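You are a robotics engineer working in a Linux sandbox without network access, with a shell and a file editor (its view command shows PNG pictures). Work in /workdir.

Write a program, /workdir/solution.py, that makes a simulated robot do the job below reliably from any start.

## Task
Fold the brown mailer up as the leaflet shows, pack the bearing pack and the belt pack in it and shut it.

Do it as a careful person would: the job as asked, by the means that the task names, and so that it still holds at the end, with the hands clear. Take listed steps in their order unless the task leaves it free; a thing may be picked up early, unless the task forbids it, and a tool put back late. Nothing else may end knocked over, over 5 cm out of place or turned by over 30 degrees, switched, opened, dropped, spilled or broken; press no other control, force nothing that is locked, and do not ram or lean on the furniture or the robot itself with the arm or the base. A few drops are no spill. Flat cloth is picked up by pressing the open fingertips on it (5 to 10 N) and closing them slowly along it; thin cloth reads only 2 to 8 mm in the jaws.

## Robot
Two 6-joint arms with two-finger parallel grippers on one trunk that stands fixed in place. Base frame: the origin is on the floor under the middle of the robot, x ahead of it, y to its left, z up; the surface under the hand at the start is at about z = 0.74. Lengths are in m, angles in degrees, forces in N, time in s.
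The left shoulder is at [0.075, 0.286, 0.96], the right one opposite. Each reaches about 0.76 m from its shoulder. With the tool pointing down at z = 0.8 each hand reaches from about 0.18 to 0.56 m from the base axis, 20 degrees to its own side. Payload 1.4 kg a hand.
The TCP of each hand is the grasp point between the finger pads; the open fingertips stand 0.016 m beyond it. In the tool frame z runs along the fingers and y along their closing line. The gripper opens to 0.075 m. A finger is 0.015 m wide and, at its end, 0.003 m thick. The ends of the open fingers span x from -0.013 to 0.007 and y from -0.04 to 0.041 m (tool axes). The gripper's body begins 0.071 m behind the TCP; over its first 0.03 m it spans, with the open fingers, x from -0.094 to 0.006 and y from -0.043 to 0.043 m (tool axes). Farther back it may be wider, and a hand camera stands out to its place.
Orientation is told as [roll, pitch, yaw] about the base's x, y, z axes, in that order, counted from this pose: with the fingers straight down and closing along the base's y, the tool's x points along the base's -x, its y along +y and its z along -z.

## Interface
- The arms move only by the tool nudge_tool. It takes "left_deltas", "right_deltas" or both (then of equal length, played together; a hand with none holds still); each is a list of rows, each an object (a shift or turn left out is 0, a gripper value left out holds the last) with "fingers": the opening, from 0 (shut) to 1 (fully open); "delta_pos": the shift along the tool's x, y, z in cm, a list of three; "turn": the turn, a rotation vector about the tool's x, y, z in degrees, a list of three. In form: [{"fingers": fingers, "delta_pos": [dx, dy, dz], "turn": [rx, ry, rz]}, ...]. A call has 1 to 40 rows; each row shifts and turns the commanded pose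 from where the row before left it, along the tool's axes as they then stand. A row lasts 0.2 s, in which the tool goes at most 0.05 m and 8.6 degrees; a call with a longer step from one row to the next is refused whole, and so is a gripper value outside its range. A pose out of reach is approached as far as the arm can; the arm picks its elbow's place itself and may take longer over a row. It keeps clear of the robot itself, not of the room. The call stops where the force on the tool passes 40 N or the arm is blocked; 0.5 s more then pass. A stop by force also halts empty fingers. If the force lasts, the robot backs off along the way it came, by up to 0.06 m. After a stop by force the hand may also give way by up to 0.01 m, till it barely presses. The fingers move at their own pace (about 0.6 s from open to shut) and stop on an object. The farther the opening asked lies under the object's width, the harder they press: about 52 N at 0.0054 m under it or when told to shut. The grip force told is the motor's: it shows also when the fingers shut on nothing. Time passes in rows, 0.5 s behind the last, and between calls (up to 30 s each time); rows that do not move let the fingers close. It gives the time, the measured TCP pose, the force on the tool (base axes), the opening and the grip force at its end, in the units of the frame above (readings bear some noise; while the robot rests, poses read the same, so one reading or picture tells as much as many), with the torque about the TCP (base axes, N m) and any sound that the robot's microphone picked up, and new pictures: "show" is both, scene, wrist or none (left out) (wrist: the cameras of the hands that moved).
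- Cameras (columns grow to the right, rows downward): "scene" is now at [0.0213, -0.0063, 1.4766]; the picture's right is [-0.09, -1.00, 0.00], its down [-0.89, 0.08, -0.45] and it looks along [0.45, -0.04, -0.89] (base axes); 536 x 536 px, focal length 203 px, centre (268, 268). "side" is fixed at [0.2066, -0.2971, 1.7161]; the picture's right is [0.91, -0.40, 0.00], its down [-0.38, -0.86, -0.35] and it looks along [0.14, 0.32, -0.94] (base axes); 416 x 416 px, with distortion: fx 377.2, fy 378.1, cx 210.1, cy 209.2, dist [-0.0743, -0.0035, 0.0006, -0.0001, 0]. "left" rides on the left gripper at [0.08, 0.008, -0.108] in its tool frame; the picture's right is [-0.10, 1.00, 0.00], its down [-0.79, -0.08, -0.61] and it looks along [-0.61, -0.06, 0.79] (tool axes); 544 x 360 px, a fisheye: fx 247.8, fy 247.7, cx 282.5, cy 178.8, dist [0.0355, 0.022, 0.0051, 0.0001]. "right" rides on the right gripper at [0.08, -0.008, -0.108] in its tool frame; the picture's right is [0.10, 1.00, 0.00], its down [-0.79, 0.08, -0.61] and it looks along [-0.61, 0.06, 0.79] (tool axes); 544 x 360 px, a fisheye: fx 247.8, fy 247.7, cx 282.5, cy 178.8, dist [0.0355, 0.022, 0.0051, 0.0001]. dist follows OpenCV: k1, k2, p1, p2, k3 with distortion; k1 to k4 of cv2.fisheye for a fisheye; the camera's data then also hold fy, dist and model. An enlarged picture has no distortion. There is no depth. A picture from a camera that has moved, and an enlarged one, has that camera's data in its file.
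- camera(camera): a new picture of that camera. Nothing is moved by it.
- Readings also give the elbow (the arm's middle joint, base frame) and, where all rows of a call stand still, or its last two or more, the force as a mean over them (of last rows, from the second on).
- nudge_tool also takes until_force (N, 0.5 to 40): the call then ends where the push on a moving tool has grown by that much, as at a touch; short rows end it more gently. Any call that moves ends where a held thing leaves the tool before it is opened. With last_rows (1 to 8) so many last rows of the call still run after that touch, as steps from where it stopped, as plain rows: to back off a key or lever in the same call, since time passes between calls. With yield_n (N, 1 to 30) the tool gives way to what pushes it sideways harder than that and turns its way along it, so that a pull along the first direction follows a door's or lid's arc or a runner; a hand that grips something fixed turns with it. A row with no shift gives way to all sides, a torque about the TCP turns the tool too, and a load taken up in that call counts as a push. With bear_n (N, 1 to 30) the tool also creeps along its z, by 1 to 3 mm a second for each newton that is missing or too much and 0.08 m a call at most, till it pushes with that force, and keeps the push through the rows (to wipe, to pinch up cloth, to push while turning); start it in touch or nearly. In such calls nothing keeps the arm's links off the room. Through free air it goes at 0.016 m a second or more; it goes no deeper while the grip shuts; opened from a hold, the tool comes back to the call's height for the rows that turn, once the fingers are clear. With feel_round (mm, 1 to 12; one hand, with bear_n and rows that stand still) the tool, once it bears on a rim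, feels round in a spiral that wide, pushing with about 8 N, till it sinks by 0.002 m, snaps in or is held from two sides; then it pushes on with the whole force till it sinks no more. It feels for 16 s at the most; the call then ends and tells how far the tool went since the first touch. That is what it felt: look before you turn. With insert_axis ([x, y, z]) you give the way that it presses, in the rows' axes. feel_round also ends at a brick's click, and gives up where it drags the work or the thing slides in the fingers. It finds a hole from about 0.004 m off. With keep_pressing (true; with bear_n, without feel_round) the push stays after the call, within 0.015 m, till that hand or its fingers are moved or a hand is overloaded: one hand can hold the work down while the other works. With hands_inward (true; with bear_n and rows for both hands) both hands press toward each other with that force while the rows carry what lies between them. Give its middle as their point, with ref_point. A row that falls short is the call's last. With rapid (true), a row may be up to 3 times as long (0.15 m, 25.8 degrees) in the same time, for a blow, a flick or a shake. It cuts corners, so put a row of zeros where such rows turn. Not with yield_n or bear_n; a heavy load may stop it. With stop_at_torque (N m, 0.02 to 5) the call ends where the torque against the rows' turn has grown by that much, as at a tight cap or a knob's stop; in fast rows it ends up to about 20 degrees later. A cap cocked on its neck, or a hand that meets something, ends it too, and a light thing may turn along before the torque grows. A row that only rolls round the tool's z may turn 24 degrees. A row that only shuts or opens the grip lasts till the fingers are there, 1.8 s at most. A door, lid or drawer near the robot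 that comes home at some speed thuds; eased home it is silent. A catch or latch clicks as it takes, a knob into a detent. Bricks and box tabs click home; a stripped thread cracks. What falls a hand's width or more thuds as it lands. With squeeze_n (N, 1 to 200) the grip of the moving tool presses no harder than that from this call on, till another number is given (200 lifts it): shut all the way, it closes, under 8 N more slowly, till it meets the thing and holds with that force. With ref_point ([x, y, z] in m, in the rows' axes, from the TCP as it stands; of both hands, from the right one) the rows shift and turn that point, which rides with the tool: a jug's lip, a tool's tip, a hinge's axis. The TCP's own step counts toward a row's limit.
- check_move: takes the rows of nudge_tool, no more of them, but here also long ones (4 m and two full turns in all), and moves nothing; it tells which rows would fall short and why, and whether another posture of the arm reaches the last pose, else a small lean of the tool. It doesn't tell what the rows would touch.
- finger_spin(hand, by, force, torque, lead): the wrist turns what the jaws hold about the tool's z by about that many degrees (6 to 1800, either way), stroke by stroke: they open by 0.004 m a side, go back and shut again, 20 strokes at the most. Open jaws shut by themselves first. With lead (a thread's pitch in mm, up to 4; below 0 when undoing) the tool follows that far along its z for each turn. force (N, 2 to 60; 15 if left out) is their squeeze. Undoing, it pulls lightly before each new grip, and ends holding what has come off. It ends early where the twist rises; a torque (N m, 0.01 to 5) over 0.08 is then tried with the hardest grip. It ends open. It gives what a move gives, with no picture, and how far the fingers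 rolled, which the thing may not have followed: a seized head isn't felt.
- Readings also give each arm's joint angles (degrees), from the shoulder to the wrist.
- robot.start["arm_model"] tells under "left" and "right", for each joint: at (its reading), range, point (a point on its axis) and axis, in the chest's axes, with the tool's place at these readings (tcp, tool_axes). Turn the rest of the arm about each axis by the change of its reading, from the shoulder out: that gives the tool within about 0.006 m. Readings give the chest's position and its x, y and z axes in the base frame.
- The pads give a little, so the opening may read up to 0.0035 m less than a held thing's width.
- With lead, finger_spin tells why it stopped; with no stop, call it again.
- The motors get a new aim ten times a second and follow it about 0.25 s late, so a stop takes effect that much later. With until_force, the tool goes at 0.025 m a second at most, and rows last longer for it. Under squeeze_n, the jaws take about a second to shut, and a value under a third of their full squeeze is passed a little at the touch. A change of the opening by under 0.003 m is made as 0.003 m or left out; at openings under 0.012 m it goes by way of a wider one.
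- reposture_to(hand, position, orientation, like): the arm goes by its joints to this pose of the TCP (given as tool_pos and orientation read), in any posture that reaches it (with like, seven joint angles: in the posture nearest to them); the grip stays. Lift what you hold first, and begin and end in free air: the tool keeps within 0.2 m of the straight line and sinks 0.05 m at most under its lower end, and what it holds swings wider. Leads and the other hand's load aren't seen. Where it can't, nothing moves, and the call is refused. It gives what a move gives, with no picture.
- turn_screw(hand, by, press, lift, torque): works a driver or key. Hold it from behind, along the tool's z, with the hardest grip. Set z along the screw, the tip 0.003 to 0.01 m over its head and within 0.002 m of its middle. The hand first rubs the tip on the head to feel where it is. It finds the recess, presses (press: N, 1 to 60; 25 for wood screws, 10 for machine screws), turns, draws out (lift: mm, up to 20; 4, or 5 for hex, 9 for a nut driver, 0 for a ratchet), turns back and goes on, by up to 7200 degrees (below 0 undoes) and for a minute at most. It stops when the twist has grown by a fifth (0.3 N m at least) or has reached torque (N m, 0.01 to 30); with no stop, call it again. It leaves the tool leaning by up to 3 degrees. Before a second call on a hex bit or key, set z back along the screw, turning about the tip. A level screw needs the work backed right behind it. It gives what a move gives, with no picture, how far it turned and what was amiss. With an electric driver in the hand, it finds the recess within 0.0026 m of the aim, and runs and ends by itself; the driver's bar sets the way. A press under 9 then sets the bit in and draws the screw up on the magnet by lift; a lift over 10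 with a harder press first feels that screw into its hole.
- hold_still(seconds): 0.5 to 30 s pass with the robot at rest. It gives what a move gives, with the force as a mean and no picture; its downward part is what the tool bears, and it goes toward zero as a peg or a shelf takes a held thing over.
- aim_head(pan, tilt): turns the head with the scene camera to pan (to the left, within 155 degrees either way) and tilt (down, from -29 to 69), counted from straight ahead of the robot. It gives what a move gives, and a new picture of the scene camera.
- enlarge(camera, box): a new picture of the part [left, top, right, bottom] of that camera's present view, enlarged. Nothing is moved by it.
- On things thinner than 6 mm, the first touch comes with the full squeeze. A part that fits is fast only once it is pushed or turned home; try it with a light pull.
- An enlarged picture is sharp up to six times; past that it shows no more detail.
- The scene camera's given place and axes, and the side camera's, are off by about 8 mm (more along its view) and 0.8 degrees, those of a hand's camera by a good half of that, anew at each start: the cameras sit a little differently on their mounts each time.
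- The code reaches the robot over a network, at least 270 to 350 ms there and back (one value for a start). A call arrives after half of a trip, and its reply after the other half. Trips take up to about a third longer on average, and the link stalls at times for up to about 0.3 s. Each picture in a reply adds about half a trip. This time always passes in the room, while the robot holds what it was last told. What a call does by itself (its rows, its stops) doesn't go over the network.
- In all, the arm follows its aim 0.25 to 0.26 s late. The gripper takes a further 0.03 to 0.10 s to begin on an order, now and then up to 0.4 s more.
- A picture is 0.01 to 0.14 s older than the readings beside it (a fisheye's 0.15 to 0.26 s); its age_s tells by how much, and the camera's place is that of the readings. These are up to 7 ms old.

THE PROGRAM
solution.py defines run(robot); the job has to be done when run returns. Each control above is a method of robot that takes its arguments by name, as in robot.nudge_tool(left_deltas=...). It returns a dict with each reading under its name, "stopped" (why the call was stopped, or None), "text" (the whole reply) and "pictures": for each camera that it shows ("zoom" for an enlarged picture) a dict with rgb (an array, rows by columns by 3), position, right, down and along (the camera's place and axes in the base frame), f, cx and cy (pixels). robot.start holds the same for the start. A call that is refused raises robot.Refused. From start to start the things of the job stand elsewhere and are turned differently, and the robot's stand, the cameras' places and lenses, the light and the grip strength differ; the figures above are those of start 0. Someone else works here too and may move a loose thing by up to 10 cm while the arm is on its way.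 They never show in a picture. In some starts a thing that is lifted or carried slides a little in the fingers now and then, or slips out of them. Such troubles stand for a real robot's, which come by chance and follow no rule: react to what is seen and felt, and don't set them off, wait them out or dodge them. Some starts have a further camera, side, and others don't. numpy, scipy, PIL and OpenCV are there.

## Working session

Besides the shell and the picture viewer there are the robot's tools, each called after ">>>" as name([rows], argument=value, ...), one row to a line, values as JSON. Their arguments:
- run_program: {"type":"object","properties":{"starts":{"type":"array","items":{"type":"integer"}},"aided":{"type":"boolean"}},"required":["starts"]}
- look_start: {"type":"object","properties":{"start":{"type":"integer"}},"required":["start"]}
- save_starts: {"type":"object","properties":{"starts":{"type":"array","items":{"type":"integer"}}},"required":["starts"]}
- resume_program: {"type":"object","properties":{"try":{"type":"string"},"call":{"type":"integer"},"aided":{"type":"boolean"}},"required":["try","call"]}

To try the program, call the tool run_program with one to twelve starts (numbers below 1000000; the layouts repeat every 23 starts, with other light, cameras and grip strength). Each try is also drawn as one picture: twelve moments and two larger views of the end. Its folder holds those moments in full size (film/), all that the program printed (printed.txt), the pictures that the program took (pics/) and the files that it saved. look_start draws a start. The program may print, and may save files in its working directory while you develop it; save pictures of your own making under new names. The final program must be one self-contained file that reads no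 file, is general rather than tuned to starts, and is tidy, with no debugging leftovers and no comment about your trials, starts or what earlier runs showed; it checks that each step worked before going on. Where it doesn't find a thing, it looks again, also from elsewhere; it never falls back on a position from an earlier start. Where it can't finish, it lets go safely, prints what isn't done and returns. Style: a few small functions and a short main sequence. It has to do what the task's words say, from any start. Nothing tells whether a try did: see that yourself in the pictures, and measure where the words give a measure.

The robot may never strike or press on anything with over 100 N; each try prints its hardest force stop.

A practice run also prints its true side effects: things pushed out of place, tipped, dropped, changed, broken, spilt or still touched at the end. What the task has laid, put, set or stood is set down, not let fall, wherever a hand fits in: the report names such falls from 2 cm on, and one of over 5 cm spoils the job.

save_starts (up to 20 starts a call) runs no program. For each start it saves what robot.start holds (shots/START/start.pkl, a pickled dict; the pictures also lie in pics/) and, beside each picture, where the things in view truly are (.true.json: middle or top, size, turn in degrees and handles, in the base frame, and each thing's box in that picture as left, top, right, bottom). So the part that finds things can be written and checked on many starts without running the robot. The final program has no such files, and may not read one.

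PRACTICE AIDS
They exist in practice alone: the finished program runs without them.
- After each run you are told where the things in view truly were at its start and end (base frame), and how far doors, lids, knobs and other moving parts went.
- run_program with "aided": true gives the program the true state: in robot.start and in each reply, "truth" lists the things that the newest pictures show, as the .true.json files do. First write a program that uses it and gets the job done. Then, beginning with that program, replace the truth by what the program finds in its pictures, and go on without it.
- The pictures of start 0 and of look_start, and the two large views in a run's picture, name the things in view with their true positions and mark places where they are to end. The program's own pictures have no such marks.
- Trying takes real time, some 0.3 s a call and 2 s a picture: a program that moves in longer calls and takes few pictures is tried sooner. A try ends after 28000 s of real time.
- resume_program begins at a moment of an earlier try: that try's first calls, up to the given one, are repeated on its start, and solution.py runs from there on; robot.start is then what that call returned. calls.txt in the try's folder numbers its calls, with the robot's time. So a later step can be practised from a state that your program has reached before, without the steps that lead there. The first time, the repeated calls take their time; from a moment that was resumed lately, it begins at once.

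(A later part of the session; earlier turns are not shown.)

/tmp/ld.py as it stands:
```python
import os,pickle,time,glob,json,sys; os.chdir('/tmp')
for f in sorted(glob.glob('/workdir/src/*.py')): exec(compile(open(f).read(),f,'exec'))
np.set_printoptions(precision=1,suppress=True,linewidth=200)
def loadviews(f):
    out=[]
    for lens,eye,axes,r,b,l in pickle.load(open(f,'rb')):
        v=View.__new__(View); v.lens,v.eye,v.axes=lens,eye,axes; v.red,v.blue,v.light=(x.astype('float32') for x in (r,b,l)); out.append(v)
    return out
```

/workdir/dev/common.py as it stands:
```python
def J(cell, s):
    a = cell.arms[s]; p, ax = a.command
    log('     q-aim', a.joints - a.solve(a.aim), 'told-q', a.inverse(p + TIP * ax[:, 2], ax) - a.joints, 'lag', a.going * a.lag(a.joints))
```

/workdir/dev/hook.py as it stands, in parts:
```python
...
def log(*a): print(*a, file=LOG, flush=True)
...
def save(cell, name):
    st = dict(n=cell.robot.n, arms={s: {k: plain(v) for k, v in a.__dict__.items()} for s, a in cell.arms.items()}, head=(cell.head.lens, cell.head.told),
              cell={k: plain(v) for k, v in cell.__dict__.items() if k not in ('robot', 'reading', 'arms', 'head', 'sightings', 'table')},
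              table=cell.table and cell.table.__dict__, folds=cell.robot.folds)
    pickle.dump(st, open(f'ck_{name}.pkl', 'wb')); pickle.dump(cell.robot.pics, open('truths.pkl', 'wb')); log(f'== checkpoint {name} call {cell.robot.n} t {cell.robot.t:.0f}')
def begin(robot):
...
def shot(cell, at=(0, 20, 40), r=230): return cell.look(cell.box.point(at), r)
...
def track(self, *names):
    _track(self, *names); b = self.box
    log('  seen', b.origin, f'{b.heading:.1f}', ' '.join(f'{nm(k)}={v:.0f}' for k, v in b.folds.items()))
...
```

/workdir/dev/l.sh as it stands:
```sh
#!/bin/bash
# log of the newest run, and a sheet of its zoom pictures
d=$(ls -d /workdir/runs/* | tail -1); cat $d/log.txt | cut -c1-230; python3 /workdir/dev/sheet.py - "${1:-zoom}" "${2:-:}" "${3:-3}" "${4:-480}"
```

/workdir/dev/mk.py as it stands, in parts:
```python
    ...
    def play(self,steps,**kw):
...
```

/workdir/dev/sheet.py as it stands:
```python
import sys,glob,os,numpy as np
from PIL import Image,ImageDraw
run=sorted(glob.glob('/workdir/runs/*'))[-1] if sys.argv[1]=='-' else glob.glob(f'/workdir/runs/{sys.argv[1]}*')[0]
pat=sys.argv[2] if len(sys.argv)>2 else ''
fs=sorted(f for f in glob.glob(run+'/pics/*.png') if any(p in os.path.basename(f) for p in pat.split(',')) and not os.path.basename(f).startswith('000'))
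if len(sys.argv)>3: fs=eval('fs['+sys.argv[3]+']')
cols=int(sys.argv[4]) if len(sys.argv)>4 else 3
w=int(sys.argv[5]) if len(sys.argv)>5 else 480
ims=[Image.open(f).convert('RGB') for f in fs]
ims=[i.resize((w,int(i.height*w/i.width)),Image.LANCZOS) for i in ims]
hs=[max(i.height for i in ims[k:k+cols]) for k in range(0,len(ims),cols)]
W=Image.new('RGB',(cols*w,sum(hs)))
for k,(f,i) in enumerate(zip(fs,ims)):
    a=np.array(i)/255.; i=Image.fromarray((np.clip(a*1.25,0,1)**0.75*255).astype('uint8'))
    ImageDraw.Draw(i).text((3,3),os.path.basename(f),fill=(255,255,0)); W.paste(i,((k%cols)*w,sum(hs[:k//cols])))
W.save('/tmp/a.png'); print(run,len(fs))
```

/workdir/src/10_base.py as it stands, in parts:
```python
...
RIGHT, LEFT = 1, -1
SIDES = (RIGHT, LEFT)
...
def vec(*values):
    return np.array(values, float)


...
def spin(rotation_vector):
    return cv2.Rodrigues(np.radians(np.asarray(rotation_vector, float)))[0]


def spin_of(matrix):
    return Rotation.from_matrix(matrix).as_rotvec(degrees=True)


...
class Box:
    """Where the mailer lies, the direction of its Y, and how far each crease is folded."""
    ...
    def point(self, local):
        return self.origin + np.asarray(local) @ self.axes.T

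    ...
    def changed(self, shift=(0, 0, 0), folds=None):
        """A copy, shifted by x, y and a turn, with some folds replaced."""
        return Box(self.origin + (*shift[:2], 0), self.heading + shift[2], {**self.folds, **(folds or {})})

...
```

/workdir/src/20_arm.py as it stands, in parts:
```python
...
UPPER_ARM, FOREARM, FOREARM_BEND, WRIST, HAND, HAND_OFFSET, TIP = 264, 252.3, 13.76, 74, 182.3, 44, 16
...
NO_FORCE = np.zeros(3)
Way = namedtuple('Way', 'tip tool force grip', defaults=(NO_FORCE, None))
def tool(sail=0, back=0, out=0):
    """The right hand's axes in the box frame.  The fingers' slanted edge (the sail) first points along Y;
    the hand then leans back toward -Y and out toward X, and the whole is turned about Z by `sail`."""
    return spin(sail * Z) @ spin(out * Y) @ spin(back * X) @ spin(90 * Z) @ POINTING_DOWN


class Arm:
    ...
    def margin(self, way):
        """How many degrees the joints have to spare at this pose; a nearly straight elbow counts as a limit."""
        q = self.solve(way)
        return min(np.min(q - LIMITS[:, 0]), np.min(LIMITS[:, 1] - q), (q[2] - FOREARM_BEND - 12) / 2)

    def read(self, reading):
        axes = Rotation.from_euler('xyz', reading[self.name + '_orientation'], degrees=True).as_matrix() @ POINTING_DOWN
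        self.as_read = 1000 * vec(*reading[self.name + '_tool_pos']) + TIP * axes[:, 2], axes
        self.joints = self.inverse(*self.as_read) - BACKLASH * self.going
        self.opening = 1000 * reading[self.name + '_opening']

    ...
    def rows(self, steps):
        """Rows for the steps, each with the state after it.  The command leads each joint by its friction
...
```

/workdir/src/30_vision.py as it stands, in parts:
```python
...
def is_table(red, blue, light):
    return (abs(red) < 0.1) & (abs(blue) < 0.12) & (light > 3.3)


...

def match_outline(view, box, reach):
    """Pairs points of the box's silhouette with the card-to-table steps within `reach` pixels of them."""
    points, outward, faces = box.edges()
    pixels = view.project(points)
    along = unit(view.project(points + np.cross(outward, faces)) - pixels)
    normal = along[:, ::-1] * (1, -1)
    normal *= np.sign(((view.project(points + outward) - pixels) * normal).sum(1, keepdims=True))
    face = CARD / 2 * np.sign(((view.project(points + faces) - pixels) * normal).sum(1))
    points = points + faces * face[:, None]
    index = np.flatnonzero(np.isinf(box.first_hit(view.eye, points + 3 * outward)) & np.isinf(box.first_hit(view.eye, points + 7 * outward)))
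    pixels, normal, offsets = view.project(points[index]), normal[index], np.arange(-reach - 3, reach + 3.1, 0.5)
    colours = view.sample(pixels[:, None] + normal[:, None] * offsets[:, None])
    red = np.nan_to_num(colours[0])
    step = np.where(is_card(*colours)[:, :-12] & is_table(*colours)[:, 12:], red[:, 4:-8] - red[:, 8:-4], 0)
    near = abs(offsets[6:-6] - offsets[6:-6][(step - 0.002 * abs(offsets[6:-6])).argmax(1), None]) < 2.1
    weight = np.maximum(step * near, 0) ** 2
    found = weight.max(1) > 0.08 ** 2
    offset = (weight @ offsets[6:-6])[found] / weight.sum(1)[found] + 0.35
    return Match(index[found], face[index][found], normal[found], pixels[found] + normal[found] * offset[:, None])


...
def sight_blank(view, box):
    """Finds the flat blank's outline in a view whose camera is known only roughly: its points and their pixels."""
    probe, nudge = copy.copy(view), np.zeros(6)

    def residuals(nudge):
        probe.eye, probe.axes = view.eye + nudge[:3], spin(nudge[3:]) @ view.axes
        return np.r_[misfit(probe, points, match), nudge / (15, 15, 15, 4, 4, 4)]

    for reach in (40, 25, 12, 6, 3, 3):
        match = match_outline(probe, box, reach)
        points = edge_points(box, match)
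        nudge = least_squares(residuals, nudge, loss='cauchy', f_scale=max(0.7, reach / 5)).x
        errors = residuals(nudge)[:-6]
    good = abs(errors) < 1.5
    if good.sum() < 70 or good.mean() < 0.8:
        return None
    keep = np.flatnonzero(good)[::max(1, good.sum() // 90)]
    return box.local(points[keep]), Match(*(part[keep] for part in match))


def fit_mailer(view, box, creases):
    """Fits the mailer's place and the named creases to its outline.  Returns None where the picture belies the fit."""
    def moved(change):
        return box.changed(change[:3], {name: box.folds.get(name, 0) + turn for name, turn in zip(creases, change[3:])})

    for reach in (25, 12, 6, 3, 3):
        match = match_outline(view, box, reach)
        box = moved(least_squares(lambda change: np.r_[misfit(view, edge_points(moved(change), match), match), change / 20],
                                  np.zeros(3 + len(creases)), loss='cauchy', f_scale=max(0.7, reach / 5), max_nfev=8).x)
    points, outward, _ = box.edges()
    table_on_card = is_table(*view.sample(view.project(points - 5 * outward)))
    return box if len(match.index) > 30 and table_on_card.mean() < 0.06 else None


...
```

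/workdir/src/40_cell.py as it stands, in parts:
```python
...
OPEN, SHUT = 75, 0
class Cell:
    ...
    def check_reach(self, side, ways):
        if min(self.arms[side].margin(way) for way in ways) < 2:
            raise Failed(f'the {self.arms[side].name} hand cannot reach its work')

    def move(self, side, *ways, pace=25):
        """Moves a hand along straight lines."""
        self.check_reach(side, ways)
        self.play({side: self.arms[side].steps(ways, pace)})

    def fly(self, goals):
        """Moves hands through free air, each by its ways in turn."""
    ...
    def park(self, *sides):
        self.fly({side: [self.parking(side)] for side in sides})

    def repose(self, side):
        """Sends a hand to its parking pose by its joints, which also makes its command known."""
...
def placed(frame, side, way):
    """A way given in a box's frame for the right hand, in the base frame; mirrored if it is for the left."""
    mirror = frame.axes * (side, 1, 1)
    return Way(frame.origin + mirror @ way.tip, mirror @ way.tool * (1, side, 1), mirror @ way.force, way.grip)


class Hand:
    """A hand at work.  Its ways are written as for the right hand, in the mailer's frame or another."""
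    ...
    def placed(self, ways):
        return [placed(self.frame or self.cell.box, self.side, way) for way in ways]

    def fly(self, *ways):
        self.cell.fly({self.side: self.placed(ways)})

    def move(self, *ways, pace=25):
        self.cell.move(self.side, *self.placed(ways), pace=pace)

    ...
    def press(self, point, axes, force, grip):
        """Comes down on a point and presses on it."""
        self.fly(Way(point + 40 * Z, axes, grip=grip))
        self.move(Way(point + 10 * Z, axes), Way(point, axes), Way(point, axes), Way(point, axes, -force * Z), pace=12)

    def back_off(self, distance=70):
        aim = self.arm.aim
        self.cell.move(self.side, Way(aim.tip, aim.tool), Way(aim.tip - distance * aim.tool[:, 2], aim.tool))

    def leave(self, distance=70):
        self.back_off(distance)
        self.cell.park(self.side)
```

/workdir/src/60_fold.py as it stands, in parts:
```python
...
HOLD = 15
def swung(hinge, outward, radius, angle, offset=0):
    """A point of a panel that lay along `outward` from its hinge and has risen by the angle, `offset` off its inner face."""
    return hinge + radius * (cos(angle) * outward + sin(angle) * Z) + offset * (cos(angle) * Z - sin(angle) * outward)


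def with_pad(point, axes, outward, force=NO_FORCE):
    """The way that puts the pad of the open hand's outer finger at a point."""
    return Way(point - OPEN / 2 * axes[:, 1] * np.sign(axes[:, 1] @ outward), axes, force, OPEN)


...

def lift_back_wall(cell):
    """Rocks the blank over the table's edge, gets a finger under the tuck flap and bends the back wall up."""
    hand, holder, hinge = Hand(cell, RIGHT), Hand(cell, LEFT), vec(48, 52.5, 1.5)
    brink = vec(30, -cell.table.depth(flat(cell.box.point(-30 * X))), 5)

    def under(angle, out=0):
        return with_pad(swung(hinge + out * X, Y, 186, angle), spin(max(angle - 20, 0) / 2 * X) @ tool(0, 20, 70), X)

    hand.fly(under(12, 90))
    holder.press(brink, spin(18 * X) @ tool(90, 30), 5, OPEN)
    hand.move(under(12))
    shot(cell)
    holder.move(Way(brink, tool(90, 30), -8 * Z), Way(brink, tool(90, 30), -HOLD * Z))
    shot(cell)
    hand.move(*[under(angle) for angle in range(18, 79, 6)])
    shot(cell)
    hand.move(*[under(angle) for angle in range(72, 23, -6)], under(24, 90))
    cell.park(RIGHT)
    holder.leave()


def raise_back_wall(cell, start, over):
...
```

View /tmp/a.png

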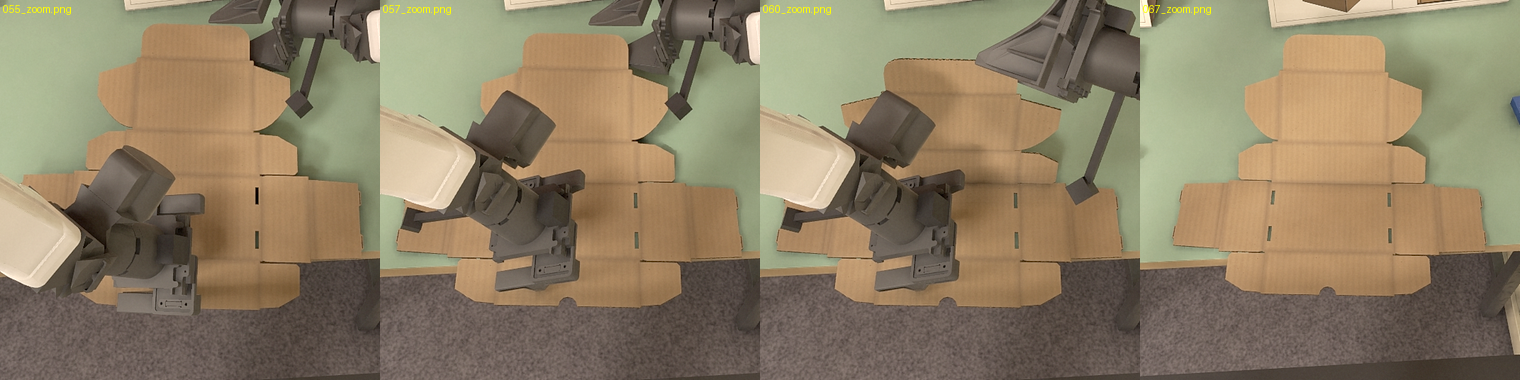

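```bash
cd /workdir; cat >> src/60_fold.py <<'E'


def lift_edge(hand, hinge, outward, radius, axes, top, force):
    """Catches a panel's edge on a finger pad and leads it up along its arc.  The pad keeps pressing toward the hinge."""
    def on_edge(angle, push, lift):
        toward_hinge = -swung(0, outward, 1, angle)
        return with_pad(swung(hinge, outward, radius, angle), axes, outward, push * toward_hinge + lift * swung(0, outward, 0, angle, 1))

    hand.press(with_pad(hinge + (radius + 9) * outward - hinge[2] * Z, axes, outward).tip, axes, 3, OPEN)
    hand.move(*[on_edge(0, force, lift) for lift in (-3, -3, -2, -1, 0)])
    shot(hand.cell)
    hand.move(*[on_edge(angle, force, 160 / radius * min(1, angle / 15)) for angle in np.arange(2, top + 1, 4)])
    shot(hand.cell)
    hand.move(with_pad(swung(hinge, outward, radius + 12, top * 0.6), axes, outward))
    hand.back_off()
E
cat > dev/x.py <<'E'
def run(robot):
    cell = begin(robot)
    raise_back_wall(cell, cell.box.folds['back'] - 6, 158)
    cell.box = cell.box.changed(folds={'back': 85}); cell.track('back')
    save(cell, 'back')
    hand, holder = Hand(cell, RIGHT), Hand(cell, LEFT)
    holder.press(vec(150, 0, 5), tool(90, 40), HOLD, 50)
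    lift_edge(hand, vec(40, -52.5, 1.5), -Y, 57.5, tool(90, 25, -15), 66, 7)
    cell.park(RIGHT)
    holder.leave()
    cell.box = cell.box.changed(folds={'front': 30}); cell.track('front')
    save(cell, 'front1')
E
python3 dev/mk.py dev/x.py 028 lifted; python3 - <<'E'
exec(open('/tmp/ld.py').read())
print(tool(90,25,-15), tool(90,25,15))
E
```

```text
resume 028_start21 call 51
dry run: worst margin [np.float64(18.40383011257191), ('right', array([ 312., -143.,  190.]))]
[[ 0.9 -0.  -0.4]
 [ 0.1 -1.   0.2]
 [-0.4 -0.3 -0.9]] [[ 0.9 -0.  -0.4]
 [-0.1 -1.  -0.2]
 [-0.4  0.3 -0.9]]
```

>>> resume_program(try="028_start21", call=51, aided=true)

```text
start 21: the program ran to its end; ended at 180 s after 24 calls; force stops 0; side effects: none; picture: runs/029_start21/film.png
truly, at the start (base frame, m): brown mailer middle [0.459, 0.015, 0.741], turned -99.0 degrees; bearing pack middle [0.484, 0.314, 0.748], turned -34.0 degrees; brown mailer inside top [0.463, 0.014, 0.743], turned -99.0 degrees; belt pack middle [0.551, -0.329, 0.748], turned 99.0 degrees; brown mailer left front ear middle [0.398, 0.134, 0.741], turned to -0.0 degrees (shut 90.0, open 0.0); brown mailer front wall middle [0.379, 0.028, 0.741], turned to 0.0 degrees (shut 90.0, open 0.0); brown mailer right front ear middle [0.363, -0.079, 0.741], turned to -0.0 degrees (shut 90.0, open 0.0); brown mailer left outer wall middle [0.478, 0.131, 0.741], turned to -0.0 degrees (shut 90.0, open 0.0); brown mailer left wall top middle [0.484, 0.163, 0.741], turned to 0.0 degrees (shut 90.0, open 0.0); brown mailer left inner wall middle [0.489, 0.194, 0.741], turned to 0.0 degrees (shut 90.0, open 0.0); brown mailer right wall top middle [0.435, -0.133, 0.741], turned to 0.0 degrees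 (shut 90.0, open 0.0); brown mailer right inner wall middle [0.43, -0.165, 0.741], turned to 0.0 degrees (shut 90.0, open 0.0); brown mailer right outer wall middle [0.44, -0.101, 0.741], turned to -0.0 degrees (shut 90.0, open 0.0); brown mailer left back ear middle [0.556, 0.108, 0.741], turned to 0.0 degrees (shut 90.0, open 0.0); brown mailer right back ear middle [0.521, -0.105, 0.741], turned to 0.0 degrees (shut 90.0, open 0.0); brown mailer back wall middle [0.54, 0.002, 0.741], turned to -0.0 degrees (shut 90.0, open 0.0)
truly, at the end (base frame, m): brown mailer middle [0.401, -0.003, 0.742], turned -89.0 degrees; bearing pack middle [0.484, 0.314, 0.748], turned -34.0 degrees; brown mailer inside top [0.405, -0.003, 0.743], turned -89.0 degrees; belt pack middle [0.551, -0.329, 0.748], turned 99.0 degrees; brown mailer left inner wall middle [0.398, 0.179, 0.742], turned to 0.4 degrees (shut 90.0, open 0.0); brown mailer right front ear middle [0.323, -0.112, 0.742], turned to 0.0 degrees (shut 90.0, open 0.0); brown mailer right inner wall middle [0.404, -0.184, 0.742], turned to 0.1 degrees (shut 90.0, open 0.0); brown mailer left front ear middle [0.319, 0.104, 0.742], turned to 1.3 degrees (shut 90.0, open 0.0); brown mailer left wall top middle [0.398, 0.147, 0.742], turned to -0.4 degrees (shut 90.0, open 0.0); brown mailer right wall top middle [0.404, -0.152, 0.742], turned to 0.0 degrees (shut 90.0, open 0.0); brown mailer left outer wall middle [0.399, 0.115, 0.742], turned to 0.0 degrees (shut 90.0, open 0.0); brown mailer right outer wall middle [0.403, -0.12, 0.742], turned to 0.0 degrees (shut 90.0, open 0.0); brown mailer left lid wing middle [0.478, 0.097, 0.847], turned to 0.0 degrees (shut 90.0, open 0.0); silicone sock middle [0.423,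 0.498, 0.75], turned -90.0 degrees; brown mailer right lid wing middle [0.482, -0.099, 0.847], turned to 0.1 degrees (shut 90.0, open 0.0); brown mailer left back ear middle [0.461, 0.106, 0.768], turned to -0.9 degrees (shut 90.0, open 0.0)
truly, parts that move: brown mailer left front ear turns from 90 (shut) to 0 (open) degrees: -0 at the start, -0 to 1.4 on the way, 1.3 at the end; brown mailer front wall turns from 90 (shut) to 0 (open) degrees: 0 at the start, -7.9 to 0.9 on the way, 0.9 at the end; brown mailer right front ear turns from 90 (shut) to 0 (open) degrees: -0 at the start, -0 to -0 on the way, 0 at the end; brown mailer left outer wall turns from 90 (shut) to 0 (open) degrees: -0 at the start, -0.5 to 2.5 on the way, 0 at the end; brown mailer left wall top turns from 90 (shut) to 0 (open) degrees: 0 at the start, -0.6 to 5.9 on the way, -0.4 at the end; brown mailer left inner wall turns from 90 (shut) to 0 (open) degrees: 0 at the start, 0 to 4.4 on the way, 0.4 at the end; brown mailer right wall top turns from 90 (shut) to 0 (open) degrees: 0 at the start, 0 to 0 on the way, 0 at the end; brown mailer right inner wall turns from 90 (shut) to 0 (open) degrees: 0 at the start, 0 to 0.1 on the way, 0.1 at the end
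```

```bash
cd /workdir; dev/l.sh zoom -5: 5 300
```

```text
52 116s l aim [-165.    0.   45.] err [-1.5 -3.2 -0.6] F [-0. -5.  1.] o 50.0
53 119s l aim [-165.    0.    5.] err [-2.4 -6.3 -2.7] F [-2.  3. 22.] o 50.0
54 123s r aim [165. 216.  58.] err [ 3.  -0.8 -4.1] F [ 1. -8.  2.] o 0.0
55 129s r aim [ 55. -61.  55.] err [-4.9  4.3  9.2] F [1. 3. 6.] o 0.0
  [56] TRUE [0.386, -0.001, 0.742] -4.0 tilt 0 lid=26 backEL=-4
57 134s r aim [165. 124. 159.] err [ 3.3 -1.3 -3.5] F [-1. -2. -4.] o 0.0
58 137s r aim [ 312. -143.  190.] err [ 1.3 -1.3 -2.2] F [-1.  4.  2.] o 0.0
59 140s l aim [-210.    0.   59.] err [-0.4 -0.6 -1.8] F [ 1. -1. -2.] o 50.0
60 144s l aim [-287. -175.  190.] err [-0.1  1.6 -1.4] F [1. 5. 2.] o 50.0
  [61] TRUE [0.386, -0.001, 0.742] -4.0 tilt 0 
  seen [384.7   3.9 739.6] 357.0 back=82
== checkpoint back call 61 t 144
62 148s l aim [-150.   -0.   45.] err [ 0.3 -5.3 -2.2] F [-1. -5.  1.] o 50.0
63 151s l aim [-150.   -0.    5.] err [-0.1 -4.9 -2.8] F [-1.  1. 22.] o 50.0
64 155s r aim [ 40. -83.  50.] err [-1.   0.7 -1.3] F [-1.  1.  3.] o 74.9
65 158s r aim [ 40. -83.  10.] err [ 5.9 -6.4 -8.6] F [-1.  1.  4.] o 74.9
66 160s r aim [ 40. -74.  11.] err [12.7  5.8 -4.9] F [ 4. -8. -2.] o 74.9
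  [67] TRUE [0.388, -0.001, 0.743] -3.0 tilt 1 
68 165s r aim [ 40. -40.  64.] err [ 19.3  -9.6 -20.3] F [-0. -7. -4.] o 74.9
  [69] TRUE [0.403, 0.001, 0.772] 2.0 tilt 13 rimL=6 innerL=4 outerL=2
70 167s r aim [ 40. -70.  56.] err [ 1.6 -1.5 -2.6] F [-5.  4. -2.] o 74.9
71 169s r aim [ 70. -86. 117.] err [-0.2 -0.7 -3.5] F [-4.  1. -0.] o 74.9
72 173s r aim [ 312. -144.  190.] err [-0.2 -2.3 -5.7] F [-1. -1. -3.] o 74.9
73 175s l aim [-195.    0.   59.] err [ 1.7 -3.1 -2.5] F [ 1. -1. -4.] o 50.0
74 179s l aim [-287. -175.  190.] err [-0.1 -0.   0.3] F [2. 4. 2.] o 50.0
  [75] TRUE [0.401, -0.003, 0.742] 1.0 tilt 0 
  seen [404.    3.3 739.6] 361.0 back=82 front=20
== checkpoint front1 call 75 t 179
/workdir/runs/029_start21 5
```

View /tmp/a.png

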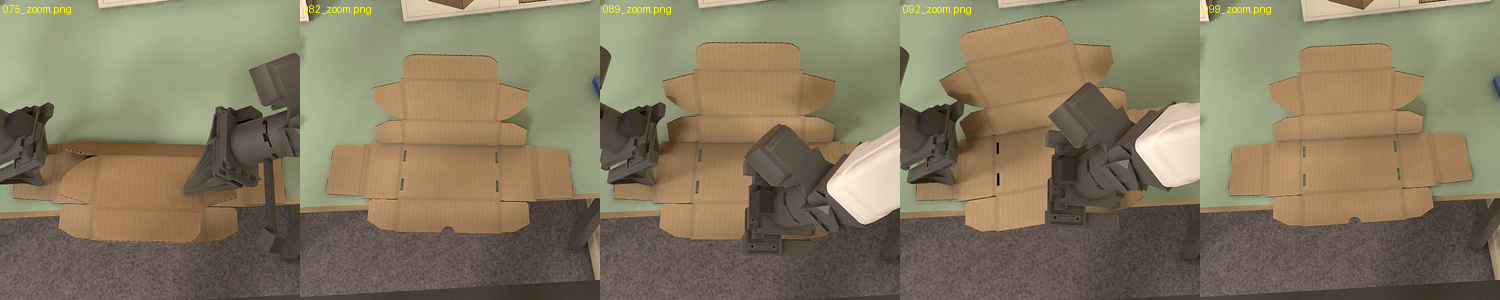

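```bash
cd /workdir; python3 - <<'E'
p='/workdir/src/40_cell.py'; s=open(p).read()
s=s.replace('''    def move(self, side, *ways, pace=25):
        """Moves a hand along straight lines."""
        self.check_reach(side, ways)
        self.play({side: self.arms[side].steps(ways, pace)})
''','''    def move(self, side, *ways, pace=25, braced=False):
        """Moves a hand along straight lines.  If braced, the other hand, which holds the work, takes up its level push."""
        self.check_reach(side, ways)
        steps, hold = {side: self.arms[side].steps(ways, pace)}, self.arms[-side].aim
        if braced:
            steps[-side] = [Way(hold.tip, hold.tool, vec(*-step.force[:2], hold.force[2])) for step in steps[side]]
        self.play(steps)
''')
s=s.replace('''    def move(self, *ways, pace=25):
        self.cell.move(self.side, *self.placed(ways), pace=pace)''','''    def move(self, *ways, **manner):
        self.cell.move(self.side, *self.placed(ways), **manner)''')
open(p,'w').write(s)

p='/workdir/src/60_fold.py'; s=open(p).read()
a=s.index('def with_pad'); b=s.index('def lift_back_wall')
s=s[:a]+'''def with_pad(point, axes, outward, force=NO_FORCE, grip=OPEN):
    """The way that puts the pad of the open hand's outer finger at a point."""
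    return Way(point - grip / 2 * axes[:, 1] * np.sign(axes[:, 1] @ outward), axes, force, grip)


'''+s[b:s.index('def lift_edge')]+'''def lift_edge(hand, hinge, outward, radius, axes, top, push, moment):
    """Catches a panel's edge on a finger pad and leads it up along its arc.  The pad keeps pressing toward the hinge."""
    def on_edge(angle, push, lift):
        return with_pad(swung(hinge, outward, radius, angle), axes, outward, swung(0, outward, -push, angle, lift), 40)

    hand.press(with_pad(hinge + (radius + 9) * outward - hinge[2] * Z, axes, outward, grip=40).tip, axes, 3, 40)
    hand.move(*[on_edge(0, push * share, lift) for share, lift in ((0.3, -3), (0.7, -3), (1, -3), (1, -2), (1, -1), (1, 0))], braced=True)
    shot(hand.cell)
    hand.move(*[on_edge(angle, np.interp(angle, (30, 70), (push, 1)), moment / radius * min(1, angle / 13))
                for angle in np.r_[2:20:3, 20:top + 1:6]], braced=True)
    shot(hand.cell)
    hand.move(*[on_edge(angle, 0, 0) for angle in np.linspace(top, top / 2, 4)], braced=True)
    hand.back_off()


def raise_front_wall(cell):
    hand, holder, hinge = Hand(cell, RIGHT), Hand(cell, LEFT), vec(-22, -52.5, 1.5)
    holder.press(vec(42, 25, 5), tool(90, 50, -5), HOLD, SHUT)
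    lift_edge(hand, hinge, -Y, 57.5, tool(90, 30, -15), 86, 7, 150)

    def behind(angle, force, gap=0):
        return Way(swung(hinge, -Y, 46, angle, -5 - gap), tool(90, 35, np.interp(angle, (50, 130), (-20, 0))), swung(0, -Y, 0, angle, force), SHUT)

    hand.fly(behind(45, 0, 40)._replace(tip=behind(45, 0).tip + (0, -35, 50)))
    hand.move(behind(45, 0, 15), *[behind(angle, min(3, (angle - 45) / 10)) for angle in range(45, 156, 10)], braced=True)
    shot(cell)
    hand.move(*[behind(angle, 0) for angle in range(140, 69, -14)], braced=True)
    hand.leave()
    holder.leave()
'''
open(p,'w').write(s)
p='/workdir/src/30_vision.py'; s=open(p).read()
s=s.replace('''def match_outline(view, box, reach):
    """Pairs points of the box's silhouette with the card-to-table steps within `reach` pixels of them."""''','''def match_outline(view, box, reach, is_beyond):
    """Pairs points of the box's silhouette with the steps from card to what lies beyond, within `reach` pixels of them."""''')
s=s.replace("is_table(*colours)[:, 12:]","is_beyond(*colours)[:, 12:]").replace("match_outline(probe, box, reach)","match_outline(probe, box, reach, is_table)")
s=s.replace("match = match_outline(view, box, reach)","match = match_outline(view, box, reach, lambda red, blue, light: red < 0.25)")
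open(p,'w').write(s)
E
cat > dev/x.py <<'E'
def run(robot):
    cell = begin(robot)
    raise_front_wall(cell)
    cell.box = cell.box.changed(folds={'front': 80}); cell.track('front', 'back', 'lid')
    save(cell, 'front')
E
python3 dev/mk.py dev/x.py 029 back
```

```text
resume 029_start21 call 61
dry run: worst margin [np.float64(18.40383011257191), ('right', array([ 312., -144.,  190.]))]
```

>>> resume_program(try="029_start21", call=61, aided=true)

```text
start 21: the program crashed; ended at 182 s after 16 calls; force stops 1, the hardest at 40 N; side effects: none; picture: runs/030_start21/film.png
truly, at the start (base frame, m): brown mailer middle [0.459, 0.015, 0.741], turned -99.0 degrees; bearing pack middle [0.484, 0.314, 0.748], turned -34.0 degrees; brown mailer inside top [0.463, 0.014, 0.743], turned -99.0 degrees; belt pack middle [0.551, -0.329, 0.748], turned 99.0 degrees; brown mailer left front ear middle [0.398, 0.134, 0.741], turned to -0.0 degrees (shut 90.0, open 0.0); brown mailer front wall middle [0.379, 0.028, 0.741], turned to 0.0 degrees (shut 90.0, open 0.0); brown mailer right front ear middle [0.363, -0.079, 0.741], turned to -0.0 degrees (shut 90.0, open 0.0); brown mailer left outer wall middle [0.478, 0.131, 0.741], turned to -0.0 degrees (shut 90.0, open 0.0); brown mailer left wall top middle [0.484, 0.163, 0.741], turned to 0.0 degrees (shut 90.0, open 0.0); brown mailer left inner wall middle [0.489, 0.194, 0.741], turned to 0.0 degrees (shut 90.0, open 0.0); brown mailer right wall top middle [0.435, -0.133, 0.741], turned to 0.0 degrees (shut 90.0, open 0.0); brown mailer right inner wall middle [0.43, -0.165, 0.741], turned to 0.0 degrees (shut 90.0, open 0.0); brown mailer right outer wall middle [0.44, -0.101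, 0.741], turned to -0.0 degrees (shut 90.0, open 0.0); brown mailer left back ear middle [0.556, 0.108, 0.741], turned to 0.0 degrees (shut 90.0, open 0.0); brown mailer right back ear middle [0.521, -0.105, 0.741], turned to 0.0 degrees (shut 90.0, open 0.0); brown mailer back wall middle [0.54, 0.002, 0.741], turned to -0.0 degrees (shut 90.0, open 0.0)
truly, at the end (base frame, m): brown mailer middle [0.387, -0.001, 0.741], turned -93.0 degrees; bearing pack middle [0.484, 0.314, 0.748], turned -34.0 degrees; brown mailer inside top [0.391, -0.001, 0.743], turned -93.0 degrees; belt pack middle [0.551, -0.329, 0.748], turned 99.0 degrees; brown mailer right inner wall middle [0.377, -0.182, 0.742], turned to -0.0 degrees (shut 90.0, open 0.0); brown mailer left front ear middle [0.314, 0.112, 0.744], turned to 1.3 degrees (shut 90.0, open 0.0); brown mailer left inner wall middle [0.398, 0.18, 0.742], turned to 0.3 degrees (shut 90.0, open 0.0); brown mailer right front ear middle [0.301, -0.104, 0.744], turned to 0.0 degrees (shut 90.0, open 0.0); brown mailer right wall top middle [0.379, -0.15, 0.742], turned to -0.0 degrees (shut 90.0, open 0.0); brown mailer left wall top middle [0.396, 0.149, 0.742], turned to -0.4 degrees (shut 90.0, open 0.0); brown mailer right outer wall middle [0.38, -0.118, 0.742], turned to 0.1 degrees (shut 90.0, open 0.0); brown mailer right lid wing middle [0.459, -0.103, 0.847], turned to 0.1 degrees (shut 90.0, open 0.0); brown mailer left outer wall middle [0.394, 0.116, 0.742], turned to 0.2 degrees (shut 90.0, open 0.0); brown mailer left lid wing middle [0.471, 0.093, 0.847], turned to 0.0 degrees (shut 90.0, open 0.0); brown mailer right back ear middle [0.442, -0.112, 0.768], turned to -0.9 degrees (shut 90.0, open 0.0);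 silicone sock middle [0.423, 0.498, 0.75], turned -90.0 degrees
truly, parts that move: brown mailer left front ear turns from 90 (shut) to 0 (open) degrees: -0 at the start, -0 to 1.4 on the way, 1.3 at the end; brown mailer front wall turns from 90 (shut) to 0 (open) degrees: 0 at the start, -1.5 to 4.2 on the way, 4.2 at the end; brown mailer right front ear turns from 90 (shut) to 0 (open) degrees: -0 at the start, -0 to -0 on the way, 0 at the end; brown mailer left outer wall turns from 90 (shut) to 0 (open) degrees: -0 at the start, -0.5 to 0.2 on the way, 0.2 at the end; brown mailer left wall top turns from 90 (shut) to 0 (open) degrees: 0 at the start, -0.6 to 0.3 on the way, -0.4 at the end; brown mailer left inner wall turns from 90 (shut) to 0 (open) degrees: 0 at the start, 0 to 0.9 on the way, 0.3 at the end; brown mailer right wall top turns from 90 (shut) to 0 (open) degrees: 0 at the start, 0 to 0 on the way, -0 at the end; brown mailer right inner wall turns from 90 (shut) to 0 (open) degrees: 0 at the start, 0 to 0 on the way, -0 at the end
Traceback (most recent call last):
  File "solution.py", line 992, in run
    raise_front_wall(cell)
    ~~~~~~~~~~~~~~~~^^^^^^
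  File "solution.py", line 916, in raise_front_wall
    hand.move(behind(45, 0, 15), *[behind(angle, min(3, (angle - 45) / 10)) for angle in range(45, 156, 10)], braced=True)
    ~~~~~~~~~^^^^^^^^^^^^^^^^^^^^^^^^^^^^^^^^^^^^^^^^^^^^^^^^^^^^^^^^^^^^^^^^^^^^^^^^^^^^^^^^^^^^^^^^^^^^^^^^^^^^^^^^^^^^^
  File "solution.py", line 626, in move
    self.cell.move(self.side, *self.placed(ways), **manner)
    ~~~~~~~~~~~~~~^^^^^^^^^^^^^^^^^^^^^^^^^^^^^^^^^^^^^^^^^
  File "solution.py", line 544, in move
    self.play(steps)
    ~~~~~~~~~^^^^^^^
  File "solution.py", line 950, in play
    _play(self, steps, **kw)
    ~~~~~^^^^^^^^^^^^^^^^^^^
  File "solution.py", line 532, in play
    raise Failed(f'a move was cut short: {reply["stopped"] or "out of reach"}')
<run_path>.Failed: a move was cut short: stopped in row 16 (right hand): the force on the tool passed its limit at 40 N (the readings are from after the stop); the commanded pose is now the measured one
```

```bash
cd /workdir; dev/l.sh zoom -4: 4 380
```

```text
62 148s l aim [-42.  25.  45.] err [-1.7 -3.5 -2.7] F [-2. -5.  2.] o 0.0
63 151s l aim [-42.  25.   5.] err [  2.5 -10.4  -2.8] F [-0. -0. 21.] o 0.0
64 155s r aim [ -22. -100.   45.] err [-1.1 -0.6 -2.4] F [-1.  0.  3.] o 40.0
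65 158s r aim [ -22. -100.    5.] err [ 3.1 -3.3 -3.6] F [-1. -1.  6.] o 40.0
66 160s r aim [-22. -91.   7.] err [ 7.  4. -3.] F [  4. -10.  -0.] o 40.7
66 160s l aim [-42.  25.   5.] err [  8.5 -78.6  -4.2] F [-0.  4. 26.] o 0.0
  [67] TRUE [0.386, -0.001, 0.741] -4.0 tilt 0 back=72 lid=11
68 165s r aim [-22. -37.  64.] err [ 2.9 15.8  6.4] F [ 4. -5.  1.] o 40.0
68 165s l aim [-42.  25.   5.] err [  7.4 -73.7  -1.6] F [-0. -2. 28.] o 0.0
  [69] TRUE [0.387, -0.001, 0.741] -3.0 tilt 0 front=4 back=72 lid=11
70 168s r aim [-22. -75.  46.] err [0.6 3.2 0.8] F [-1.  2.  3.] o 40.0
70 168s l aim [-42.  25.   5.] err [  6.5 -67.7  -1.4] F [-1. -5. 28.] o 0.0
71 169s r aim [ 13. -91. 104.] err [-0.6  0.9 -1.2] F [-5.  1. -0.] o 40.0
72 171s r aim [ -22. -124.   80.] err [-1.6 -0.4  1.5] F [-1.  1.  3.] o 0.0
  !! 73 stopped in row 16 (right hand): the force on the tool passed its limit at 40 N (the readings are from after the stop); the commanded pose is now the measured one []
/workdir/runs/030_start21 3
```

View /tmp/a.png

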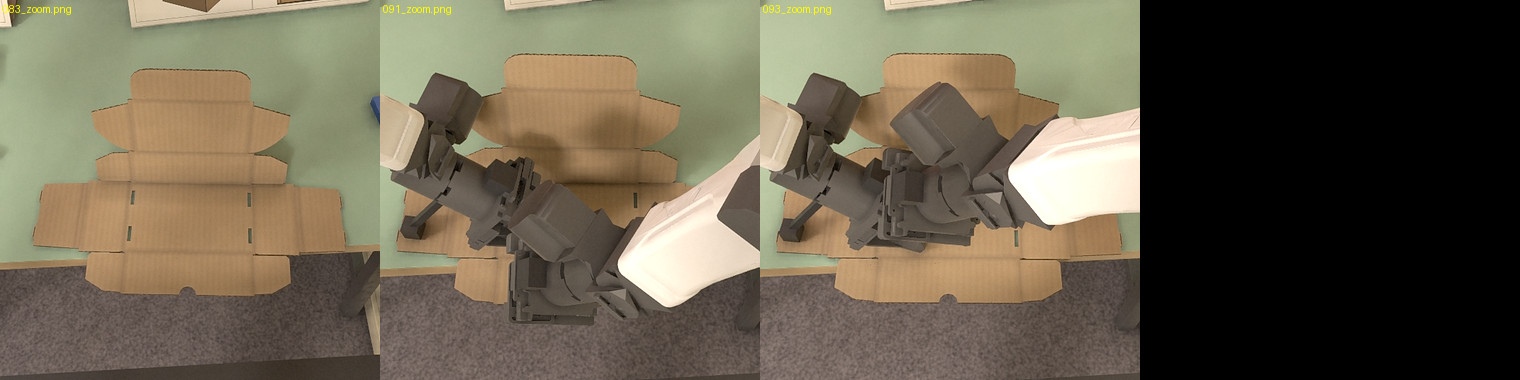

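```bash
cd /workdir; cat > dev/x.py <<'E'
def run(robot):
    cell = begin(robot)
    for s in SIDES: cell.repose(s)
    def ok(side, way):
        arm = cell.arms[side]; p, ax = arm.command
        mid = Way(way.tip + vec(90, 0, 40), way.tool); rows = []
        for w in (mid, way):
            q = w.tip - TIP * w.tool[:, 2]
            rows.append({'delta_pos': list((q - p) @ ax / 10), 'turn': list(spin_of(ax.T @ w.tool))}); p, ax = q, w.tool
        t = robot.check_move(**{arm.name + '_deltas': rows})['text']
        return t
    first = True
    for name, axes in (('t(90,30)+18', spin(18 * X) @ tool(90, 30)), ('t(90,55)+18', spin(18 * X) @ tool(90, 55)), ('t(90,0)+18', spin(18 * X) @ tool(90, 0)), ('t(90,30)', tool(90, 30)), ('t(90,55)', tool(90, 55)), ('t(90,30)-15', spin(-15 * X) @ tool(90, 30)), ('t(90,45)+35', spin(35 * X) @ tool(90, 45))):
        for y in (60, -30, -120):
            out = []
            for x in (240, 210, 185, 160, 135):
                w = placed(Box((x, y, 740), 0), RIGHT, Way(vec(0, 0, 0), axes))
                t = ok(RIGHT, w)
                if first or ('short' in t and first is None): log(t[:500]); first = None if first else False
                m = re.search(r'(\d+\.\d+) m', t) if 'short' in t else None
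                out.append(f'{x}:' + ('ok' if not m else m.group(1)) + f'/{cell.arms[RIGHT].margin(w):.0f}')
            log(name, y, ' '.join(out))
E
python3 dev/mk.py dev/x.py; python3 - <<'E'
import json
for s in range(23):
    t={e['name']:e for e in json.load(open(f'/workdir/shots/{s}/pics/000_scene.true.json'))['things']}
    m=t['brown mailer']; lf=[(n[:14],e['centre'][:2]) for n,e in t.items() if 'leaflet' in n.lower() and 'centre' in e]
    print(s,m['centre'][:2],round((m['yaw']+90+180)%360-180),[t[k]['centre'][:2] if k in t else None for k in ('bearing pack','belt pack')],lf)
E
```

```text
0 [0.391, -0.078] 17 [[0.341, 0.198], [0.318, -0.303]] []
1 [0.36, -0.066] -30 [[0.377, 0.228], [0.491, -0.343]] []
2 [0.408, -0.084] 96 [[0.33, 0.266], [0.476, -0.312]] []
3 [0.398, -0.08] -35 [[0.467, 0.288], [0.37, -0.303]] []
4 [0.427, -0.028] -58 [[0.457, 0.254], [0.4, -0.311]] []
5 [0.385, -0.031] -63 [[0.26, 0.203], [0.399, -0.426]] []
6 [0.454, -0.144] -6 [[0.413, 0.298], [0.5, -0.41]] []
7 [0.447, -0.163] 104 [[0.36, 0.166], [0.377, -0.353]] []
8 [0.375, -0.084] -49 [[0.406, 0.165], [0.375, -0.39]] []
9 [0.417, -0.083] -27 [[0.398, 0.228], [0.336, -0.34]] []
10 [0.444, -0.062] 130 [[0.404, 0.257], [0.467, -0.286]] []
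11 [0.289, -0.323] -48 [[0.403, -0.116], [0.13, -0.56]] [('leaflet', [0.576, -0.57])]
12 [0.36, -0.11] -14 [[0.553, 0.173], [0.419, -0.425]] []
13 [0.376, -0.375] -59 [[0.556, -0.075], [0.14, -0.555]] []
14 [0.4, -0.29] -92 [[0.497, -0.088], [0.211, -0.596]] []
15 [0.461, -0.093] 22 [[0.519, 0.192], [0.437, -0.353]] []
16 [0.468, -0.029] -81 [[0.586, 0.131], [0.429, -0.389]] []
17 [0.395, -0.019] 29 [[0.494, 0.239], [0.464, -0.289]] []
18 [0.366, -0.065] 14 [[0.406, 0.293], [0.432, -0.354]] []
19 [0.439, -0.164] -138 [[0.487, 0.047], [0.515, -0.404]] []
20 [0.434, 0.018] -122 [[0.382, 0.278], [0.385, -0.311]] []
21 [0.459, 0.015] -9 [[0.484, 0.314], [0.551, -0.329]] []
22 [0.454, -0.398] 174 [[0.601, -0.064], [0.171, -0.508]] [('leaflet', [0.588, -0.674])]
```

>>> run_program(starts=[0], aided=true)

```text
start 0: the program ran to its end; ended at 45 s after 107 calls; force stops 0; side effects: none; picture: runs/031_start0/film.png
truly, at the start (base frame, m): brown mailer middle [0.391, -0.078, 0.741], turned -73.0 degrees; bearing pack middle [0.341, 0.198, 0.748], turned -30.0 degrees; brown mailer inside top [0.395, -0.077, 0.743], turned -73.0 degrees; belt pack middle [0.318, -0.303, 0.748], turned -83.0 degrees; brown mailer right front ear middle [0.347, -0.205, 0.741], turned to -0.0 degrees (shut 90.0, open 0.0); brown mailer left front ear middle [0.283, 0.001, 0.741], turned to -0.0 degrees (shut 90.0, open 0.0); brown mailer left inner wall middle [0.337, 0.095, 0.741], turned to 0.0 degrees (shut 90.0, open 0.0); brown mailer left wall top middle [0.347, 0.065, 0.741], turned to 0.0 degrees (shut 90.0, open 0.0); brown mailer right outer wall middle [0.426, -0.19, 0.741], turned to -0.0 degrees (shut 90.0, open 0.0); brown mailer right wall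 top middle [0.436, -0.221, 0.741], turned to 0.0 degrees (shut 90.0, open 0.0); brown mailer left outer wall middle [0.356, 0.034, 0.741], turned to -0.0 degrees (shut 90.0, open 0.0); brown mailer front wall middle [0.314, -0.102, 0.741], turned to 0.0 degrees (shut 90.0, open 0.0); brown mailer right inner wall middle [0.445, -0.252, 0.741], turned to 0.0 degrees (shut 90.0, open 0.0); brown mailer left back ear middle [0.436, 0.049, 0.741], turned to 0.0 degrees (shut 90.0, open 0.0); brown mailer right back ear middle [0.5, -0.157, 0.741], turned to 0.0 degrees (shut 90.0, open 0.0); brown mailer back wall middle [0.469, -0.054, 0.741], turned to -0.0 degrees (shut 90.0, open 0.0)
truly, at the end (base frame, m): brown mailer middle [0.391, -0.078, 0.741], turned -73.0 degrees; bearing pack middle [0.341, 0.198, 0.748], turned -30.0 degrees; brown mailer inside top [0.395, -0.077, 0.743], turned -73.0 degrees; belt pack middle [0.318, -0.303, 0.748], turned -83.0 degrees; brown mailer right front ear middle [0.347, -0.205, 0.741], turned to -0.0 degrees (shut 90.0, open 0.0); silicone sock middle [0.323, 0.498, 0.75], turned -90.0 degrees; brown mailer front wall middle [0.314, -0.102, 0.741], turned to 0.0 degrees (shut 90.0, open 0.0); brown mailer right wall top middle [0.436, -0.221, 0.741], turned to 0.0 degrees (shut 90.0, open 0.0); brown mailer right inner wall middle [0.445, -0.252, 0.741], turned to 0.0 degrees (shut 90.0, open 0.0); brown mailer right outer wall middle [0.426, -0.19, 0.741], turned to -0.0 degrees (shut 90.0, open 0.0); brown mailer left inner wall middle [0.337, 0.095, 0.741], turned to 0.0 degrees (shut 90.0, open 0.0); brown mailer left wall top middle [0.347, 0.065, 0.741], turned to 0.0 degrees (shut 90.0, open 0.0); brown mailer left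 outer wall middle [0.356, 0.034, 0.741], turned to -0.0 degrees (shut 90.0, open 0.0); brown mailer left front ear middle [0.283, 0.001, 0.741], turned to -0.0 degrees (shut 90.0, open 0.0); brown mailer right back ear middle [0.5, -0.157, 0.741], turned to 0.0 degrees (shut 90.0, open 0.0); brown mailer left back ear middle [0.436, 0.049, 0.741], turned to 0.0 degrees (shut 90.0, open 0.0)
truly, parts that move: brown mailer right front ear turns from 90 (shut) to 0 (open) degrees: -0 at the start, -0 to -0 on the way, -0 at the end; brown mailer left front ear turns from 90 (shut) to 0 (open) degrees: -0 at the start, -0 to -0 on the way, -0 at the end; brown mailer left inner wall turns from 90 (shut) to 0 (open) degrees: 0 at the start, 0 to 0 on the way, 0 at the end; brown mailer left wall top turns from 90 (shut) to 0 (open) degrees: 0 at the start, 0 to 0 on the way, 0 at the end; brown mailer right outer wall turns from 90 (shut) to 0 (open) degrees: -0 at the start, -0 to -0 on the way, -0 at the end; brown mailer right wall top turns from 90 (shut) to 0 (open) degrees: 0 at the start, 0 to 0 on the way, 0 at the end; brown mailer left outer wall turns from 90 (shut) to 0 (open) degrees: -0 at the start, -0 to -0 on the way, -0 at the end; brown mailer front wall turns from 90 (shut) to 0 (open) degrees: 0 at the start, 0 to 0 on the way, 0 at the end
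```

```bash
cd /workdir; cat $(ls -d runs/* | tail -1)/log.txt | cut -c1-500
```

```text
right hand would fall short: row 2 (row 2: the arm would meet the robot's body; short by 0.022 m and 0.0 degrees; no clear posture reaches the last pose from here; it does with the tool turned by [-23.0, 18.0, 4.0] degrees about the base axes)
right hand would fall short: row 2 (row 2: the arm would meet the robot's body; short by 0.057 m and 0.0 degrees; no clear posture reaches the last pose from here)
t(90,30)+18 60 240:0.022/44 210:0.057/42 185:0.082/40 160:0.068/39 135:0.116/39
t(90,30)+18 -30 240:0.022/24 210:0.057/21 185:0.08/19 160:0.054/18 135:0.196/17
t(90,30)+18 -120 240:0.022/7 210:0.057/3 185:0.08/-0 160:0.041/-3 135:0.159/-4
t(90,55)+18 60 240:0.021/24 210:0.054/20 185:0.078/17 160:0.093/15 135:0.279/14
t(90,55)+18 -30 240:0.021/10 210:0.054/1 185:0.078/-6 160:0.226/-13 135:0.241/-17
t(90,55)+18 -120 240:0.021/-0 210:0.054/-11 185:0.078/-43 160:0.056/-80 135:0.178/-142
t(90,0)+18 60 240:0.012/34 210:0.045/35 185:0.072/36 160:0.006/36 135:0.111/36
t(90,0)+18 -30 240:0.013/47 210:0.045/48 185:0.072/49 160:0.003/49 135:0.088/49
t(90,0)+18 -120 240:0.013/33 210:0.045/30 185:0.072/29 160:0.098/28 135:0.067/28
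t(90,30) 60 240:ok/48 210:0.02/49 185:0.048/46 160:0.075/44 135:0.055/42
t(90,30) -30 240:ok/35 210:0.02/30 185:0.047/27 160:0.073/23 135:0.043/21
t(90,30) -120 240:ok/22 210:0.02/16 185:0.047/11 160:0.073/7 135:0.033/3
t(90,55) 60 240:ok/32 210:0.017/28 185:0.045/25 160:0.076/22 135:0.086/20
t(90,55) -30 240:ok/18 210:0.017/13 185:0.045/8 160:0.076/5 135:0.222/2
t(90,55) -120 240:ok/13 210:0.017/5 185:0.045/-1 160:0.076/-7 135:0.051/-25
t(90,30)-15 60 240:ok/43 210:ok/46 185:0.028/48 160:0.055/50 135:0.082/47
t(90,30)-15 -30 240:ok/47 210:ok/40 185:0.028/36 160:0.055/31 135:0.082/27
t(90,30)-15 -120 240:ok/36 210:ok/29 185:0.028/23 160:0.055/18 135:0.082/13
t(90,45)+35 60 240:0.05/26 210:0.082/25 185:0.038/25 160:0.129/24 135:0.278/25
t(90,45)+35 -30 240:0.049/5 210:0.082/2 185:0.219/1 160:0.234/3 135:0.245/5
t(90,45)+35 -120 240:0.049/-32 210:0.084/-55 185:0.033/-70 160:0.179/-74 135:0.189/-61
```

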